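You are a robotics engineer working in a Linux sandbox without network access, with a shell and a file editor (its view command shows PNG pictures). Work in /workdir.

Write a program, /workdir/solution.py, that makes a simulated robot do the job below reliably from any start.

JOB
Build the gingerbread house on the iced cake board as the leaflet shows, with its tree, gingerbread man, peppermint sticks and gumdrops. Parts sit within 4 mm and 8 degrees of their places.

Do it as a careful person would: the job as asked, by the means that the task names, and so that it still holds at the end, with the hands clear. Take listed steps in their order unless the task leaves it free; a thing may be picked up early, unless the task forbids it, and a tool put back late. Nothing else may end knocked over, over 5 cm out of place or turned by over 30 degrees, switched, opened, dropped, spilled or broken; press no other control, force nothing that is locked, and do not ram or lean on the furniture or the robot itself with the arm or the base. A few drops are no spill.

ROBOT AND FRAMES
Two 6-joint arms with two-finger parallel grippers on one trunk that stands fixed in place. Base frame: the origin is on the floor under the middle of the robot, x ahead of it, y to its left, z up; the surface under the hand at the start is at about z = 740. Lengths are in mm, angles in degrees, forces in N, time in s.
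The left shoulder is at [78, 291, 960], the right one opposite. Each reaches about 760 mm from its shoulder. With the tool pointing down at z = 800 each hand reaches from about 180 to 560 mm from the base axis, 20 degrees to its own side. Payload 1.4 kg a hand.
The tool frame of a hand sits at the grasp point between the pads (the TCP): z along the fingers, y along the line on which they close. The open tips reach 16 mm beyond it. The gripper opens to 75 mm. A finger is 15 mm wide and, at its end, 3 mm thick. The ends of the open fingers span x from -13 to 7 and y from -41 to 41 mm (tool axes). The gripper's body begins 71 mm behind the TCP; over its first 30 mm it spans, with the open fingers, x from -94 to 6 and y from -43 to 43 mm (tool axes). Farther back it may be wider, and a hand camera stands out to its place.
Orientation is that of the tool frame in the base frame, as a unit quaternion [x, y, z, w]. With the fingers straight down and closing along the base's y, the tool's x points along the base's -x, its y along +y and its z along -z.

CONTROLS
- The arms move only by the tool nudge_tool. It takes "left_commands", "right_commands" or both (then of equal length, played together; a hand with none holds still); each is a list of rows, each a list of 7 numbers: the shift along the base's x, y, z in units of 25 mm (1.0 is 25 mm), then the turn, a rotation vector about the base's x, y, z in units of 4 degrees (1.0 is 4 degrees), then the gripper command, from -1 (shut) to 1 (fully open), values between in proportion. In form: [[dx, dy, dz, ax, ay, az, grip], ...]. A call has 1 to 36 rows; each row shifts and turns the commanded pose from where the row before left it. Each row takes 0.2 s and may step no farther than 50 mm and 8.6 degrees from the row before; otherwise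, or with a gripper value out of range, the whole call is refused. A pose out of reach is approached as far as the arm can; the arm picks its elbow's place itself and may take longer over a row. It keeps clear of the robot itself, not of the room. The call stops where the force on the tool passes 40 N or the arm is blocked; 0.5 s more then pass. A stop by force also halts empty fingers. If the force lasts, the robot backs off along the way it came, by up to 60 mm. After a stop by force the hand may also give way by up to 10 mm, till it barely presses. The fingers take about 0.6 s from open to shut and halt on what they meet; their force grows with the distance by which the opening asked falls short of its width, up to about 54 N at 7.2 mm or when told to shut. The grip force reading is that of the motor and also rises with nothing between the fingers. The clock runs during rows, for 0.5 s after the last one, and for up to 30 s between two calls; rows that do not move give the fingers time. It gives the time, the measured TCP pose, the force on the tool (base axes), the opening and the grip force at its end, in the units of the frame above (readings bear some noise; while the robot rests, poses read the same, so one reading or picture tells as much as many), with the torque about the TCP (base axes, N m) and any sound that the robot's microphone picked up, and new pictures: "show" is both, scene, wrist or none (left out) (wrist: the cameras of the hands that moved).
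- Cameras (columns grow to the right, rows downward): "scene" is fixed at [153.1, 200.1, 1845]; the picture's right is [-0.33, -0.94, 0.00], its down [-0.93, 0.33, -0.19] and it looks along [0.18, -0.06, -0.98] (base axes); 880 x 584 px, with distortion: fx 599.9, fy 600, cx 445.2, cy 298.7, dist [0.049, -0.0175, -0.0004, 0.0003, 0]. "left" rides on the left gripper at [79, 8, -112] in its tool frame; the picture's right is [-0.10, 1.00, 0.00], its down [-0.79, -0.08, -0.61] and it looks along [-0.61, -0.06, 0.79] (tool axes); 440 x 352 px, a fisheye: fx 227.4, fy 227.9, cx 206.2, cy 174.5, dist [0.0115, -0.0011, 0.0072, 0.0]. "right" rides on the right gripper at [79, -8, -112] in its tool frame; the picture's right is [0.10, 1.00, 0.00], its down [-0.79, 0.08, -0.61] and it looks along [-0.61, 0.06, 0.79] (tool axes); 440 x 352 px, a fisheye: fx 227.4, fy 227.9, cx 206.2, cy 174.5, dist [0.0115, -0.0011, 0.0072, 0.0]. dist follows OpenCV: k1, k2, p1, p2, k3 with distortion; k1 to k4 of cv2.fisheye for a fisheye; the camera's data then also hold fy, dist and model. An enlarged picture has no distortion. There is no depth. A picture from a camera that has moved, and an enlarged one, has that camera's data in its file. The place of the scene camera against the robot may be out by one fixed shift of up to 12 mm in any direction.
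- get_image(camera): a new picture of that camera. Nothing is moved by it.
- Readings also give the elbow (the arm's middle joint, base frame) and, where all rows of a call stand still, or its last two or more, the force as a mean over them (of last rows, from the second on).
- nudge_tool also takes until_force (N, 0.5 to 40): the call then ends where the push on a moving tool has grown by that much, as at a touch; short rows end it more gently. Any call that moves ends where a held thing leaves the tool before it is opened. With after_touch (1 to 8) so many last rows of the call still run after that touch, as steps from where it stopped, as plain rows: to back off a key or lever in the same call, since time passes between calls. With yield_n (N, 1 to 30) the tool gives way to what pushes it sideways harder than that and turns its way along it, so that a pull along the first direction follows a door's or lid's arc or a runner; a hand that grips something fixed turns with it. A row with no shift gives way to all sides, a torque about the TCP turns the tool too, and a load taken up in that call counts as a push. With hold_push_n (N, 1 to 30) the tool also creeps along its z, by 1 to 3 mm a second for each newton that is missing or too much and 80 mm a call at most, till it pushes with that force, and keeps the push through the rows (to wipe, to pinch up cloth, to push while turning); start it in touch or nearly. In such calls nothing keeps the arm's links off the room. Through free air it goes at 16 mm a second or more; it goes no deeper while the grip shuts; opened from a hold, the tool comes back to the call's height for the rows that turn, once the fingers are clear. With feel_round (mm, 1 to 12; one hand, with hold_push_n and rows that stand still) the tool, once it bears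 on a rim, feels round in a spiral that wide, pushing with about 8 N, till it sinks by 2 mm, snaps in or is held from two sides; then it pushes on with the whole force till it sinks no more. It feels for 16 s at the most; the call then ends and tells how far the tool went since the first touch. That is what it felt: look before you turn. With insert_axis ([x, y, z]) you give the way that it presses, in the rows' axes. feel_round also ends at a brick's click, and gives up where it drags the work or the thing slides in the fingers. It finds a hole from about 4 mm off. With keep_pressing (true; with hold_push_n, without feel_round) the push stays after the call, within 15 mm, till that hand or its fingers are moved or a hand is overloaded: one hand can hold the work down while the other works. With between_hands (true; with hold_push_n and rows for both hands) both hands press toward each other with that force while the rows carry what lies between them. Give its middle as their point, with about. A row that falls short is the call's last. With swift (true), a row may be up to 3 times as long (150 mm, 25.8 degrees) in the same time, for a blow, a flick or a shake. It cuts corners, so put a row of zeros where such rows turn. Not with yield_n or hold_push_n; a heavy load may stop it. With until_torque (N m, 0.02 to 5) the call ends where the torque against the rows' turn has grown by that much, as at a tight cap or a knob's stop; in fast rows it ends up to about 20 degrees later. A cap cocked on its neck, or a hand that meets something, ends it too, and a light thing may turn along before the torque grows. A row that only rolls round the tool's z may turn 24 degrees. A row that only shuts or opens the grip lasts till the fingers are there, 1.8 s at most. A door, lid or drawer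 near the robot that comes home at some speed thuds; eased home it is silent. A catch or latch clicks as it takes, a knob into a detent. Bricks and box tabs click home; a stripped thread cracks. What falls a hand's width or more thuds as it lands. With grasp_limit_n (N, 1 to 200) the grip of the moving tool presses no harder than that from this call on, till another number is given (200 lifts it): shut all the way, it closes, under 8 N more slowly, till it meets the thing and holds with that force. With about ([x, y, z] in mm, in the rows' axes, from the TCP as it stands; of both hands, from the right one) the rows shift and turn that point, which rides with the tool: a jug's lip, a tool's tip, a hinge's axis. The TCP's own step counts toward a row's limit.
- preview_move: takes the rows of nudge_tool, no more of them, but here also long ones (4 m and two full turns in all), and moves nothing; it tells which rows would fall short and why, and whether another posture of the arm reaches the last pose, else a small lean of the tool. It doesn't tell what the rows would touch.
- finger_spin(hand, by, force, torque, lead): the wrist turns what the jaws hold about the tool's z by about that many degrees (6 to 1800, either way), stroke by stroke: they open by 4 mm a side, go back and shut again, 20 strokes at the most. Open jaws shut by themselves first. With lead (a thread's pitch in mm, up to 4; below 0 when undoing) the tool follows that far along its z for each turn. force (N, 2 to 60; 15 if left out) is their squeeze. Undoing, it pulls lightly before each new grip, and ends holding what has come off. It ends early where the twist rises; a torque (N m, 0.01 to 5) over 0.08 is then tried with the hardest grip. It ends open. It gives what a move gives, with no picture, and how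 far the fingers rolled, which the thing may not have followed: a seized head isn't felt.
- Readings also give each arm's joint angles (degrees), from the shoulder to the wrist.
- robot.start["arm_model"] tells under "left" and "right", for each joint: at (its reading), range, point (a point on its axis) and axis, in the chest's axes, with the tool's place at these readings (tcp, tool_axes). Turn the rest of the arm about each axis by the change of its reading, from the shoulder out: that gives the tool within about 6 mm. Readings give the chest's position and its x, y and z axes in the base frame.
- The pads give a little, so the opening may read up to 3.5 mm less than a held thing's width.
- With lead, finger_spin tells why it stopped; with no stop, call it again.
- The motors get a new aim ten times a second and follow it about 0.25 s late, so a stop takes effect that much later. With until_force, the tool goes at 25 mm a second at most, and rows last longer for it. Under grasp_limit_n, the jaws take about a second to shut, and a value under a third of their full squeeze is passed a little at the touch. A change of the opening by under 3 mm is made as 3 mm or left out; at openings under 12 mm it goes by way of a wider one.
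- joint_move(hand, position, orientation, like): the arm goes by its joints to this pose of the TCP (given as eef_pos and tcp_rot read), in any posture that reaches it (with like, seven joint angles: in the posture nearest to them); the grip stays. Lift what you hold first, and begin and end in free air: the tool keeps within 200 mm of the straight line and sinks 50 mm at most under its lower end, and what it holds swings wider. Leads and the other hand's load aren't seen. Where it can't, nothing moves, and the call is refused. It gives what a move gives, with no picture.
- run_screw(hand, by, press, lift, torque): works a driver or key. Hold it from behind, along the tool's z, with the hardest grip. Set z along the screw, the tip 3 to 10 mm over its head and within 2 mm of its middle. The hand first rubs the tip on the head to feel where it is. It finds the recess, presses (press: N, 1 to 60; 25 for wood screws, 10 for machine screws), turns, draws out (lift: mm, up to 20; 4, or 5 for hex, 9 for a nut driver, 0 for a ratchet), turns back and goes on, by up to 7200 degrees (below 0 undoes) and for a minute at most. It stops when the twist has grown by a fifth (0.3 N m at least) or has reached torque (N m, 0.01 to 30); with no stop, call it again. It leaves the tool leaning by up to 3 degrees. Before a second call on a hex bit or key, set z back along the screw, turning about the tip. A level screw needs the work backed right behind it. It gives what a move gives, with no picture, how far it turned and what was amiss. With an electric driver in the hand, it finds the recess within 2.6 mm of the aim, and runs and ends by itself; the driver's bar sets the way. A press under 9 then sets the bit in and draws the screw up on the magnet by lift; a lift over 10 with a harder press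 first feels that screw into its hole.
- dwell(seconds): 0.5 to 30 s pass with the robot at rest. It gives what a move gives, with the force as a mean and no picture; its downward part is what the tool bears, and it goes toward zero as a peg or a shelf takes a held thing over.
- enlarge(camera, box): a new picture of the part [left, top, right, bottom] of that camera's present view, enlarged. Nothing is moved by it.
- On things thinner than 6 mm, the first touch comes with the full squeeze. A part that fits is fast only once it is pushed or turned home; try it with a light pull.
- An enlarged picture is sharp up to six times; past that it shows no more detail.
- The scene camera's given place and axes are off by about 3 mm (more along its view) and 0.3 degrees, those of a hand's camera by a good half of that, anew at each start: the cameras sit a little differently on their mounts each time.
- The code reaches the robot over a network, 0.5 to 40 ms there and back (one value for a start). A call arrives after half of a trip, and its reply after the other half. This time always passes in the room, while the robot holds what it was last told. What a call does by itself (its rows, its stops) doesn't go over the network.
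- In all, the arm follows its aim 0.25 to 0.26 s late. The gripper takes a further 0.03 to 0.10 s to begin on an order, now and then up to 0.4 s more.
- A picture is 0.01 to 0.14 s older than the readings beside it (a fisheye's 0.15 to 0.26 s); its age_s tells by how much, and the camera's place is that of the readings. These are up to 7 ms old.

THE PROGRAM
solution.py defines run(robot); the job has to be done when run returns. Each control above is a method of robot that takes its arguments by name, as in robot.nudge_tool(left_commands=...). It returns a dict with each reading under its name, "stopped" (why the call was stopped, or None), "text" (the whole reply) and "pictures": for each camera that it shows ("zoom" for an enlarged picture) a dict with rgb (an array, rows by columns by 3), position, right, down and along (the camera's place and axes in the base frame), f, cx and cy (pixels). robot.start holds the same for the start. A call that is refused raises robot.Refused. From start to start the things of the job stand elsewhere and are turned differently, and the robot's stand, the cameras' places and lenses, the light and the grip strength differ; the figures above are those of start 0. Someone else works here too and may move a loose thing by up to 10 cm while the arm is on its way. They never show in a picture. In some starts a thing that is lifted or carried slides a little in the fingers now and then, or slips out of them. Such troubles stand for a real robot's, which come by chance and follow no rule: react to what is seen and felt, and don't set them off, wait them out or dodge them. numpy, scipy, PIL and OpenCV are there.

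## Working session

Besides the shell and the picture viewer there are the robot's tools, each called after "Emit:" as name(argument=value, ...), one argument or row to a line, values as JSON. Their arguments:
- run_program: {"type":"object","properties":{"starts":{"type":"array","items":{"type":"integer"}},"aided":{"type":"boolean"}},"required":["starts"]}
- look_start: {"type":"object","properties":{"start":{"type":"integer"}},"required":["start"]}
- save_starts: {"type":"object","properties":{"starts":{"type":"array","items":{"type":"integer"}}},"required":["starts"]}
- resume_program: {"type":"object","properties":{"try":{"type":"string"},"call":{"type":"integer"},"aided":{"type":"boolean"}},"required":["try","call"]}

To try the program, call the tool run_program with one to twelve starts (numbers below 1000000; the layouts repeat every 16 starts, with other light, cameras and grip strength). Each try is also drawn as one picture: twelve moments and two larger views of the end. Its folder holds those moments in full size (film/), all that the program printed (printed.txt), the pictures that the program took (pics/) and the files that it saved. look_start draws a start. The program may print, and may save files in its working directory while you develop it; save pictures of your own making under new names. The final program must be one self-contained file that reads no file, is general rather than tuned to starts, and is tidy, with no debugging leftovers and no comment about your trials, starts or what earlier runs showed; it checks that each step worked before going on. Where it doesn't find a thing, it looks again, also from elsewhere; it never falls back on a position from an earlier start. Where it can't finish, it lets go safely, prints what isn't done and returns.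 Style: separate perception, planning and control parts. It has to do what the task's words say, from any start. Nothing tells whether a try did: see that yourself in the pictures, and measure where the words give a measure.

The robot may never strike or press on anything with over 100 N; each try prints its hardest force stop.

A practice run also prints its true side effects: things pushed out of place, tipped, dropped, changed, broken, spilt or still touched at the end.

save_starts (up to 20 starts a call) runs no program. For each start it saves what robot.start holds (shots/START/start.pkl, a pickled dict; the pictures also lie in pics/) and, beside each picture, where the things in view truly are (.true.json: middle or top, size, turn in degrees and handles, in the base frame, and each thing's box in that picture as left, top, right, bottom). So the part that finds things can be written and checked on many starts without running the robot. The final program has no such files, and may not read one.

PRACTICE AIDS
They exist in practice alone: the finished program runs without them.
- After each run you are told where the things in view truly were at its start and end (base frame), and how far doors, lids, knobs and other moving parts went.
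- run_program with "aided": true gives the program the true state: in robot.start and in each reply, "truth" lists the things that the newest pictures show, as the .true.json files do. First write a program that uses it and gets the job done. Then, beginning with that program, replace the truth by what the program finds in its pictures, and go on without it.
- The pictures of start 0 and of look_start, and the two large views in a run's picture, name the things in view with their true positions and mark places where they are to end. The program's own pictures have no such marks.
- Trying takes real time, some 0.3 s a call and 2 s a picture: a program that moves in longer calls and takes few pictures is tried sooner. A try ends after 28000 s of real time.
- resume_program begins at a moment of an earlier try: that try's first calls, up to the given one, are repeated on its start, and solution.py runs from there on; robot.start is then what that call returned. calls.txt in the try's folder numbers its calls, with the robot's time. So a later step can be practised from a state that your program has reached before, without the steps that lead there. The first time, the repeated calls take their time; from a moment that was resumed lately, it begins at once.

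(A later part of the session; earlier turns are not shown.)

```bash
cd /workdir/dev; wc -l src/*
```

```text
   188 src/a_geometry.py
   146 src/b_kit.py
    32 src/c_hand.py
   254 src/d_vision.py
   123 src/e_search.py
    86 src/f_kinematics.py
   235 src/g_arm.py
   158 src/h_scene.py
   173 src/i_space.py
   121 src/j_plan.py
   158 src/k_moves.py
   336 src/l_handle.py
  2010 total
```

```bash
cd /workdir/dev; cat src/l_handle.py; cat src/b_kit.py
```

```text
from k_moves import *

# ======================================================================================
# Control: taking a part and setting it in its place
# ======================================================================================

SQUEEZE = {"door": 5, "red gumdrop": 5, "green gumdrop": 5, "yellow gumdrop": 5}
USUAL_SQUEEZE = 16
PRESS, SEATED = 1.0, 2.5
# How closely (mm) a part is lined up before it goes past a catch, and the shifts tried when it is caught all the same.
LINED_UP, USUALLY_LINED_UP = {"roof": 0.7, "window gable": 1.1, "doorway gable": 1.1, "upper tree half": 1.1}, 1.6
SHIFTS = 0, 0, 1.2, -1.2, 0.6, -0.6, 2.2, -2.2
PINCHES = np.linspace(0.905, 0.985, 5)


class Lost(Trouble):
    """A thing is not where it was thought to be."""

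    def __init__(self, thing):
        super().__init__(f"lost sight of the {thing.name}")
        self.thing = thing


def corners(thing):
    """The corners of a thing's box, in its own frame."""
    points = thing.mesh.triangles.reshape(-1, 3)
    return np.array(list(product(*zip(points.min(axis=0), points.max(axis=0)))))


def spread_in_hand(arm, mm, degrees):
    """How far a held part may have slid, in its own axes: along the pads, and round the line between them."""
    closing = np.abs(arm.held.local[1, :3])
    return np.r_[np.hypot(mm * (1 - closing ** 2), 0.5), np.hypot(degrees * closing, 1.0)]


def hover_height(scene, arm, T, direction, least, without=()):
    """The least height over a tool pose at which the arm has room to settle."""
    space, load = Space(scene, arm, without, other_postures=[]), load_of(arm)
    heights, rooms = least + np.arange(0, 45, 4.0), []
    for posture in arm.linkage.posture(raised(T, heights, direction)):
        reached = within_limits(arm, posture, 0.4)
        way = np.linspace(posture, arm.run_up(posture, -direction), 4) if reached else None
        rooms.append(space.clearance(way, max(arm.gap, arm.opening), load).min() if reached else -FAR)
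    return heights[np.argmax(np.minimum(rooms, 3.0))]


def standoff(scene, arm, T, direction, heights, room=10.0):
    """A posture at the first of these heights over a tool pose that has room; else drawn back from it."""
    drawn_back = arm.linkage.nearest(T, arm.posture) - np.radians([[0, a + 0.09 * heights[0], 0, 0, 0, 0] for a in (2, 5, 9)])
    postures = arm.linkage.posture(raised(T, [*heights, heights[0] + 20], direction))
    postures = np.vstack([postures[within_limits(arm, postures, 0.4)], drawn_back])
    rooms = Space(scene, arm, other_postures=[]).clearance(postures, max(arm.gap, arm.opening), load_of(arm))
    return postures[np.argmax(np.minimum(rooms, room))]


def look_at_loose(scene, arm, part, mm, degrees, least):
    """Corrects where the hand is against a part that it is to take; at least this share of the outline has to show."""
    root = part.chain()[-1]
    around = apply(part.world, corners(part))
    view = arm.close_up(np.vstack([around + (30, 30, 0), around - (30, 30, 0)]))
    family, before, started = scene.family(root), root.local, arm.tool.local
    if mm > 8 and root.name == "chimney":
        scene.seek(root, [scene.snapshot(arm, view)], before[:2, 3] + [(-25,), (25,)], count=3)
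    free = {arm.tool: HAND_SPREAD * (1.6 if mm > 8 else 1), root: standing(mm, degrees)}
    fit = best_fit([view], family, scene.near(part.position), free, 0.65 * (mm > 3))
    log("  look", part.name, fit.support(family), fit.support([part]), "hand", pose_twist(inverse(started) @ arm.tool.local)[:3], "thing", pose_twist(inverse(before) @ root.local)[:2], round(yaw_of(inverse(before) @ root.local), 1))
    show(fit, [view])  # DEV
    if fit.support(family)[1] < least:
        root.local, arm.tool.local = before, started
        raise Lost(root)
    arm.adopt_tool_pose()


def hover_over(scene, transfer, least):
    """Brings the open hand to rest just over its grip on a part, looking on the way; gives the height."""
    arm, part = transfer.arm, transfer.part
    arm.opening = transfer.grasp.width + PICK_MARGIN
    for heights, mm, degrees in (((100, 85, 70), 12, 8), ((45, 35), 5, 3)):
        travel(scene, arm, standoff(scene, arm, transfer.pick_pose(), Z, heights))
        look_at_loose(scene, arm, part, mm, degrees, least)
        if not within_limits(arm, arm.linkage.posture(transfer.pick_pose()), 0.2):
            raise Trouble(f"the {part.name} is out of this grip's reach")
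    height = hover_height(scene, arm, transfer.pick_pose(), Z, 10)
    for tries in range(5):
        arm.close_in(shift(z=height) @ transfer.pick_pose(), -Z)
        look_at_loose(scene, arm, part, 2, 1.5, least)
        miss = pose_twist(inverse(shift(z=height) @ transfer.pick_pose()) @ arm.tool.world)
        log("  hover", height, miss[:3], np.degrees(miss[3:]))
        if abs(miss[1]) < 2 + 0.4 * tries and np.linalg.norm(miss[:3]) < 4 + tries and np.linalg.norm(miss[3:]) < 0.04 + 0.01 * tries:
            return height
    raise Trouble(f"the hand does not come to rest over the {part.name}")


def pick(scene, transfer, least):
    """Takes a part; a look in which less than this share of the outline shows means that it has been moved."""
    arm, part, grasp = transfer.arm, transfer.part, transfer.grasp
    height = hover_over(scene, transfer, least)
    arm.creep(shift(z=height) @ transfer.pick_pose(), transfer.pick_pose())
    look_at_loose(scene, arm, part, 1, 1, 0.6 * least)
    miss = pose_twist(inverse(transfer.pick_pose()) @ arm.tool.world)[:3]
    log("  down", miss)
    if np.linalg.norm(miss) > 5:
        raise Lost(part.chain()[-1])
    arm.grip(0, grasp_limit_n=SQUEEZE.get(part.name, USUAL_SQUEEZE))
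    log("  gripped", arm.gap, arm.squeeze)
    if abs(arm.gap - grasp.width + 1) > 3.5:
        arm.grip(grasp.width + PICK_MARGIN)
        raise Lost(part.chain()[-1])
    slide = (inverse(transfer.pick_pose()) @ arm.tool.world)[:3, 3] * (1, 0, 1)
    part.parent, part.local, arm.held = arm.tool, shift(*-slide) @ inverse(grasp.local), part
    if part.name == "roof":
        pinch(part, PINCHES.mean())
    draw_out(arm, part.world[:3, 2], 14, LIFT_OUT, part.local[:3, 3])
    log("  lifted", arm.gap, arm.squeeze)
    view = arm.close_up(apply(part.world, corners(part)))
    fit = best_fit([view], [part], scene.near(part.position), {part: spread_in_hand(arm, 2, 3)})
    log("  in hand", fit.support([part]), degrees_of(inverse(fit.start[0]) @ part.local))
    show(fit, [view])  # DEV


def draw_out(arm, direction, carefully, in_all, point=(0, 0, 0)):
    """Moves the hand straight out of a tight place: first by creeping, and then freely."""
    start = arm.tool.world
    arm.creep(start, shift(*(carefully * direction)) @ start, point)
    arm.follow((arm.line(shift(*(in_all * direction)) @ start), 2 * FINE_PACE))


def pinch(part, share):
    """A roof's soft knob gives in the grip, and the whole roof then looks narrower along the line between the fingers."""
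    closing = part.local[1, :3]
    part.mesh = SHAPES[part.name].moved(pose(np.eye(3) - (1 - share) * np.outer(closing, closing)))


def measure_pinch(part, views, watched, others, free):
    start, scores = [b.local for b in free], []
    for share in PINCHES:
        pinch(part, share)
        scores.append(Fit(views, watched, others, free, (16, *NARROW)).closeness(part))
        for body, local in zip(free, start):
            body.local = local
    weights = np.maximum(np.array(scores) - 0.75 * max(scores), 0) + 1e-9
    log("  pinch", np.array(scores) * 100, np.average(PINCHES, weights=weights) * 100)
    pinch(part, np.average(PINCHES, weights=weights))


def look_at_board(scene, arms, part, spread, bases=(), pinched=False):
    """Corrects, from one or both hands' cameras, where they, a part and those it is to rest on are against the board."""
    around = apply(part.world, corners(part))
    under = np.c_[around[:, :2], np.full(8, BOARD_TOP)]
    views = [arm.close_up(np.vstack([around, under + (45, 45, 0), under - (45, 45, 0)])) for arm in arms]
    free = {part: spread, scene.board: standing(1.0, 0.3), **{arm.tool: HAND_SPREAD for arm in arms},
            **{base: (0.5, 0.5, 0.1, 0.3, 0.1, 0.3) for base in bases}}
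    built = [b for b in scene.family(scene.board) if b is not part]
    if pinched:
        measure_pinch(part, views, [part, *built], scene.near(part.position), free)
    fit = best_fit(views, [part, *built], scene.near(part.position), free, 0.6)
    log("  board", [(fit.support(built, a.camera), fit.support([part], a.camera)) for a in arms], "part", degrees_of(inverse(fit.start[0]) @ part.local), "hands", [gap_between(s, a.tool.local) for s, a in zip(fit.start[2:], arms)])
    show(fit, views)  # DEV
    for arm in arms:
        arm.adopt_tool_pose()
    return fit


class Setting:
    """Brings a held part over its place, with the other hand watching, and lowers it into its seat."""

    def __init__(self, scene, transfer):
        self.scene, self.transfer, self.arm, self.part = scene, transfer, transfer.arm, transfer.part
        self.eyes, self.entry = [self.arm], transfer.step.entry
        self.bases = [b for b in scene.family(scene.board) if b.name in transfer.step.bases]
        self.aside, self.trial = np.zeros((2, 2))
        self.up = self.seat()[:3, 2]

    def seat(self):
        return self.scene.board.world @ shift(*self.aside) @ self.transfer.place @ shift(*self.trial)

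    def follow_bases(self):
        """Shifts the seat by as much as the tops of the parts that it fits into are off their places."""
        tops = [apply(b.local, top) - apply(self.scene.places[b], top) for b in self.bases for top in [0.8 * corners(b)[-1] * Z]]
        self.aside = np.mean(tops or [np.zeros(3)], axis=0)[:2]

    def tool_at(self, height):
        return self.seat() @ shift(z=height) @ inverse(self.part.local)

    def miss(self):
        """How far the part's lower corners are from their seat, in the seat's axes."""
        low = corners(self.part)[::2] if self.part.name not in ROUND else np.zeros((1, 3))
        return apply(inverse(self.seat()) @ self.part.world, low) - low

    def look(self, mm, degrees, pinched=False):
        if self.arm.gap < self.transfer.grasp.width - 4.5:
            raise Trouble(f"the {self.part.name} has slipped out")
        look_at_board(self.scene, self.eyes, self.part, spread_in_hand(self.arm, mm, degrees), self.bases, pinched)
        self.follow_bases()

    def approach(self):
        scene, arm, watcher = self.scene, self.arm, self.scene.other(self.arm)
        travel(scene, arm, standoff(scene, arm, self.tool_at(0), self.up, self.entry + np.array([30, 22, 14])), -self.up)
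        ends = [arm.posture, arm.linkage.nearest(self.tool_at(0), arm.posture)]
        points, normals, _ = surface(self.part.mesh, 12.0)
        with scene.supposing(self.part, None, self.seat() @ shift(z=self.entry)):
            T = self.part.world
            postures = watching_postures(scene, watcher, apply(T, points), normals @ T[:3, :3].T, other_postures=ends)
        self.eyes = [arm, watcher] if travel_to_any(scene, watcher, postures) else [arm]
        self.look(4, 4, self.part.name == "roof")

    def note(self, *what):  # DEV
        log(*what, degrees_of(inverse(self.seat()) @ self.part.world), "TRUE", true_place(self.part, self.transfer), "aside", self.aside)

    def hover(self):
        """Comes to rest over the seat, closely enough for the rest to be made up on the way down."""
        height = hover_height(self.scene, self.arm, self.tool_at(0), self.up, self.entry + 11)
        for tries in range(6):
            self.arm.close_in(self.tool_at(height), -self.up)
            self.look(1, 1)
            miss = pose_twist(inverse(self.seat()) @ self.part.world)
            self.note("  hover", height)  # DEV
            askew = miss[3:5] if self.part.name in ROUND else miss[3:]
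            if np.linalg.norm(miss[:2]) < 2.2 + 0.3 * tries and np.degrees(np.abs(askew).max()) < 0.8 + 0.3 * tries:
                return
        raise Trouble(f"the {self.part.name} does not come to rest over its place")

    def descend(self, height, stall=STALL):
        """Lowers the part to a height over its seat, and looks; tells whether the hand got there."""
        now, arrived = self.miss()[:, 2].mean(), True
        if now > height + 1:
            arrived = self.arm.creep(self.tool_at(now), self.tool_at(height), self.part.local[:3, 3], stall)
            self.look(1, 1.5)
            self.note("  moved", height, arrived)  # DEV
        return arrived

    def rise(self, height):
        """Lifts the part straight off what holds it up."""
        start, by = self.arm.tool.world, max(height - self.miss()[:, 2].min(), 4)
        self.arm.creep(start, shift(*(by * self.up)) @ start, self.part.local[:3, 3], 2 * STALL)
        self.look(2, 5)
        self.note("  risen")  # DEV

    def sink(self, catch):
        """Lowers the part, pressing lightly; tells whether all its lower corners have come past the catch."""
        for depth in (catch - 5, catch - 7):
            arrived = self.descend(max(depth, -PRESS), SOFT_STALL)
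            heights = self.miss()[:, 2]
            if heights.max() < max(catch - 3, SEATED):
                return True
            if np.ptp(heights) > 3.5 or (not arrived and heights.max() < catch + 2):
                break
        return False

    def get_past(self, catch, axis):
        """Lines the part up just over a catch and takes it past; if it is caught, tries a little to either side."""
        within, shifts = LINED_UP.get(self.part.name, USUALLY_LINED_UP), list(SHIFTS)
        for tries in range(12):
            self.trial[axis] = shifts[0]
            if catch == self.entry:
                self.hover()
            else:
                self.descend(catch + 12)
            self.descend(catch + 4.5)
            miss = np.abs(self.miss()[:, :2]).max(axis=0)
            if miss[axis] < within + 0.15 * tries and miss[1 - axis] < 2.2 + 0.15 * tries:
                if self.sink(catch):
                    return
                log("  JAM", self.trial, self.miss()[:, 2])
                shifts = shifts[1:] + shifts[:1]
            self.rise(catch + (5 if catch == self.entry else 16))
        raise Trouble(f"the {self.part.name} does not go into its place")

    def push_home(self):
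        for stall in (SOFT_STALL, STALL, 1.5 * STALL):
            self.descend(-PRESS, stall)
            if self.miss()[:, 2].max() < SEATED:
                return
        raise Trouble(f"the {self.part.name} does not go all the way down")

    def release(self):
        scene, arm, part = self.scene, self.arm, self.part
        arm.grip(self.transfer.grasp.width + PLACE_MARGIN)
        part.attach(scene.board)
        arm.held, part.mesh, scene.places[part] = None, SHAPES[part.name], self.transfer.place
        draw_out(arm, self.up, 24, 45, (0, 0, 10))
        look_at_board(scene, self.eyes, part, (2, 2, 2, 3, 3, 3))
        log("  SET", part.name, degrees_of(inverse(self.transfer.place) @ part.local), "TRUE", true_place(part, self.transfer))

    def carry_out(self):
        self.approach()
        for catch, axis in self.transfer.step.catches:
            self.get_past(catch, axis)
        self.push_home()
        self.release()


def back_off(scene, arm):
    """Lifts a hand straight up, as far as it readily goes."""
    postures = np.array(arm.line(shift(z=60) @ arm.tool.world))
    reached = np.cumprod(within_limits(arm, postures, 0.2)) > 0
    if reached.any():
        arm.follow((postures[reached], CAREFUL_PACE))


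def build(scene, steps):
    """Does one of the steps, and gives it."""
    for least in (0.5, 0.5, 0.45, 0.4, 0.35, 0.3):
        plan = plan_group(scene, steps)
        if not plan:
            raise Trouble(f"the {steps[0].name} is out of reach")
        transfer = plan[0]
        log("PLAN", transfer.part.name, transfer.arm.hand, round(transfer.cost, 1), transfer.lean, transfer.grasp.local[:3, 2:].T)
        try:
            pick(scene, transfer, least)
        except Lost as lost:
            log("LOST", lost)
            back_off(scene, transfer.arm)
            search(scene, lost.thing)
            continue
        except Trouble as trouble:
            log("TROUBLE", trouble)
            if transfer.arm.held:
                raise
            scene.failed.add((transfer.part, transfer.arm, transfer.grasp))
            back_off(scene, transfer.arm)
            continue
        Setting(scene, transfer).carry_out()
        return transfer.step
    raise Trouble(f"the {steps[0].name} cannot be taken")


def run(robot):
    scene = Scene([Arm(robot, hand) for hand in ("left", "right")])
    survey(scene)
    for steps in leaflet():
        while steps:
            steps.remove(build(scene, steps))
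    for arm in scene.arms:
        travel(scene, arm, PARKED)
    log("DONE", true_all(scene))
from a_geometry import *

# ======================================================================================
# The kit: colours, shapes, and the places that the leaflet gives the parts
# ======================================================================================

TABLE, ICING, BLUE, BROWN, TEAL, RED, GREEN, YELLOW, ORANGE, WOOD, CANDY, SNOW, HAND, PIPING, UNSURE = range(15)
# Colours as ln(red / green) and ln(green / blue), less those of the table; only the hand and piping count by brightness.
CHROMA = np.array([(0, 0, 0), (-0.03, -0.08, 0), (-0.24, -0.27, 0), (0.40, 0.29, 0), (-0.38, -0.22, 0),
                   (0.93, -0.06, 0), (-0.66, 0.5, 0), (0.13, 0.88, 0), (0.66, 0.76, 0), (0.12, 0.12, 0),
                   (0.25, -0.13, 0), (-0.03, -0.08, 0), (-0.07, -0.16, -1.1), (0.1, 0, 0.7), (0, 0, 0)])
TRACKED = ~np.isin(np.arange(len(CHROMA)), (TABLE, UNSURE))
DARK_LEVEL = 5.0
LEAST_STEP, LEAST_COARSE_STEP = 0.15, 0.07
EDGE_NOISE, FINEST_DETAIL, BLUR = 2.0, 0.3, 1.2
FISHEYE_RADIUS = 235

TABLE_Z = 740.0
BOARD_THICKNESS = 10.0
COOKIE = 6.0

# Places on the board, from the middle of its top; the house's front faces -y.
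HOUSE = np.array([-28.65, 22.35])
WALL_SPACING, GABLE_SPACING = 86.7, 96.4
DOOR_PLACE, MAN_PLACE, TREE_PLACE = (-49.85, -49.15), (-101.15, -74.35), (90.15, 42.55)
SOCKETS = (-56.85, -89.45), (1.55, -89.45)
RINGS = {RED: (47.95, -74.35), GREEN: (81.15, -74.35), YELLOW: (114.35, -74.35)}
BEAD_HEIGHT = 8.5
GABLE_PEAK, GABLE_EAVES = np.array([0.0, 107.0]), np.array([57.0, 62.8])
RACK_SLOTS, RACK_FLOOR = (-78, -26, 26, 78), 8.0


def bead(x, y, length, yaw):
    section = mirrored([(3.5, 0), (3.5, 3.5), (2.05, 6.75), (0, BEAD_HEIGHT)])
    return plate(section, length, BLUE).moved(shift(x, y) @ turn(Z, yaw + 90))


def board_pieces():
    """The icing on the board, piece by piece, and last the board itself."""
    pair, beads = (-7, 7), []
    for x in HOUSE[0] + np.array([-0.5, 0.5]) * WALL_SPACING:
        beads += [(x + s, HOUSE[1], 80, 90) for s in pair] + [(x, HOUSE[1] + s, 9.9, 0) for s in (-66.5, 66.5)]
    x, y = DOOR_PLACE
    beads += [(x + s, y, 25.8, 90) for s in pair] + [(x, y - 19.1, 9.9, 0)]
    x, y = MAN_PLACE
    beads += [(x, y + s, 28, 0) for s in pair] + [(x + s, y, 9.9, 90) for s in (-21.1, 21.1)]
    x, y = TREE_PLACE
    beads += [(x + a, y + s, 17, 0) for a in (-16.7, 16.7) for s in pair] + [(x + s, y, 9.9, 90) for s in (-31.2, 31.2)]
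    socket = lathe([(12, 0), (10.1, 12.2), (7.4, 12.2), (5.5, 10), (5.5, 0)], BLUE)
    pieces = [bead(*b) for b in beads] + [socket.moved(shift(*place)) for place in SOCKETS]
    pieces += [lathe([(15.6, 0), (15, 3.5), (12.6, 3.5), (11.6, 0)], colour, 20).moved(shift(*place))
               for colour, place in RINGS.items()]
    corners = [p for (sx, sy), a in zip(((1, 1), (-1, 1), (-1, -1), (1, -1)), (0, 90, 180, 270))
               for p in arc(121 * sx, 91 * sy, 14, a, a + 90, 4)]
    return pieces + [prism(corners, -BOARD_THICKNESS, 0, ICING)]


def gable_half():
    down = unit(GABLE_EAVES - GABLE_PEAK)
    up = np.array([-down[1], down[0]])
    tab = [GABLE_PEAK + s * down + h * up for s, h in ((50.1, 0), (50.1, 6), (48.3, 10), (36.8, 10), (35, 6), (35, 0))]
    slot = [(37.8, 0), (39, 4), (39, 33.5), (47.6, 33.5), (47.6, 4), (48.8, 0)]
    return slot + [(57, 0), *map(tuple, [GABLE_EAVES, *tab, GABLE_PEAK])]


def dome(colour):
    return lathe([(0, 0), (10, 0), (9.3, 9.9), (7.5, 15.1), (4.8, 17.4), (0, 19)], colour)


def piping(line):
    """A thin white line on a face that looks along z."""
    ends = np.stack([line[:-1], line[1:]], axis=1)
    return Mesh(np.zeros((0, 3, 3)), PIPING, (ends, np.tile(Z, (len(ends), 2, 1)), np.full(len(ends), PIPING)))


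def roof():
    slots = [(x, 48.2 * end + y) for end in (1, -1) for x, y in ((0, 4.3), (9.2, 4.3), (9.2, -4.3), (0, -4.3))]
    scallops = [piping(np.c_[np.array(arc(0, 0, 1, -78, 78, 7)) * (6.4, 9.1) + (x, y), np.full(7, COOKIE + 0.7)])
                for x, y in product((13.5, 27.5), (-52.6, -34.4, 34.4, 52.6))]
    half = joined([prism([(0, -66), (41, -66), (41, 66), (0, 66), *slots], 0, COOKIE, BROWN), *scallops,
                   block((-39, 61.5, COOKIE), (39, 66.1, COOKIE + 2.5), UNSURE)])
    return half + half.moved(turn(Z, 180)) + dome(ORANGE).moved(shift(z=COOKIE))


def rack(half_width):
    rails = [block((3.6 - half_width, y + s - 3.5, RACK_FLOOR), (half_width - 3.6, y + s + 3.5, 17), TEAL)
             for y in RACK_SLOTS for s in (-7.4, 7.4)]
    return joined([block((-half_width, -95.9, 0), (half_width, 95.9, RACK_FLOOR), TEAL), *rails])


def make_shapes():
    """Every shape stands on its own z = 0; flat cookies lie in their x and z."""
    tree = [(26.6, 0), (26.6, 10.5), (30.7, 10.5), (16.6, 36.7), (23.6, 36.7), (12.6, 60.7), (17.6, 60.7), (9.3, 82)]
    halves = {
        "wall": [(62, 0), (62, 62), (53.5, 62), (52.4, 59.5), (52.4, 30.5), (44, 30.5), (44, 59.5), (42.9, 62)],
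        "window gable": gable_half(),
        "doorway gable": arc(0, 35.8, 15.7, 75, 0, 6) + [(15.7, 0)] + gable_half(),
        "door": [(14.9, 0)] + arc(0, 35.1, 14.9, 0, 90, 5),
        "man": [(0, 16), (1.2, 0), (17.3, 0), (10, 24.4), (10, 27.8)] + arc(17.3, 33.2, 5.4, -90, 90, 5)
        + arc(0, 49.5, 10.1, -50, 90, 6),
        "lower tree half": tree + [(5.5, 82), (4.2, 79.1), (4.2, 40.7)],
        "upper tree half": [(4.2, 42.4), (4.2, 2.9), (5.5, 0)] + tree}
    shapes = {name: plate(mirrored(half), COOKIE, BROWN) for name, half in halves.items()}
    shapes["roof"] = roof()
    shapes["chimney"] = plate(mirrored([(0, 11.8), (15.7, 0), (15.7, 43)]), 26.4, BROWN) \
        + block((-18, -15, 43), (18, 15, 47), SNOW)
    shapes["stick"] = lathe([(0, 0), (5, 0), (5, 62), (0, 62)], CANDY, 12)
    shapes["stick holder"] = block((-40, -20, 0), (40, 20, 16), WOOD)
    shapes.update({"red gumdrop": dome(RED), "green gumdrop": dome(GREEN), "yellow gumdrop": dome(YELLOW),
                   "wide rack": rack(69.8), "narrow rack": rack(35.7), "board": joined(board_pieces())})
    return shapes


SHAPES = make_shapes()
COOKIES = ("wall", "window gable", "doorway gable", "door", "man", "lower tree half", "upper tree half")
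ROUND = ("stick", "red gumdrop", "green gumdrop", "yellow gumdrop")


class Step:
    """One part to set, with its equivalent poses on the board.

    The catches are the heights at which it can be caught on the way down, each with the axis (0 for its x, 1 for its y)
    along which it has little play there. The bases are the parts that it fits into.
    """

    def __init__(self, name, place, catches=((BEAD_HEIGHT, 1),), bases=()):
        self.name, self.catches, self.entry, self.bases = name, catches, catches[0][0], bases
        self.places = [place @ turn(Z, yaw) for yaw in range(0, 360, 20 if name in ROUND else 180)]


def leaflet():
    """The steps in their order; those of one group may be done in any order."""
    house, slope = shift(*HOUSE), np.degrees(np.arctan2(*((GABLE_EAVES - GABLE_PEAK) * (1, -1))[::-1]))
    ridge, gables = house @ shift(z=GABLE_PEAK[1]), ("window gable", "doorway gable")
    return [[Step("wall", house @ shift(x=s * WALL_SPACING / 2) @ turn(Z, 90)) for s in (-1, 1)],
            [Step("door", shift(*DOOR_PLACE) @ turn(Z, 90))],
            *([Step(name, house @ shift(y=s * GABLE_SPACING / 2), ((62, 1), (30.5, 0)), ("wall",))]
              for name, s in zip(gables, (1, -1))),
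            [Step("roof", ridge @ turn(Z, yaw) @ turn(Y, slope) @ shift(x=42.55), ((10, 1),), gables) for yaw in (0, 180)],
            [Step("lower tree half", shift(*TREE_PLACE))],
            [Step("chimney", ridge @ shift(z=COOKIE / np.cos(np.radians(slope)) - 11.8), ((9, 0),))],
            [Step("man", shift(*MAN_PLACE))],
            [Step("upper tree half", shift(*TREE_PLACE) @ turn(Z, 90), ((82, 1), (40.7, 0)), ("lower tree half",))],
            *([Step(name + " gumdrop", shift(*RINGS[colour]), ((3.5, 0),))]
              for name, colour in (("yellow", YELLOW), ("green", GREEN), ("red", RED))),
            [Step("stick", shift(*place), ((12.2, 0),)) for place in SOCKETS]]
```

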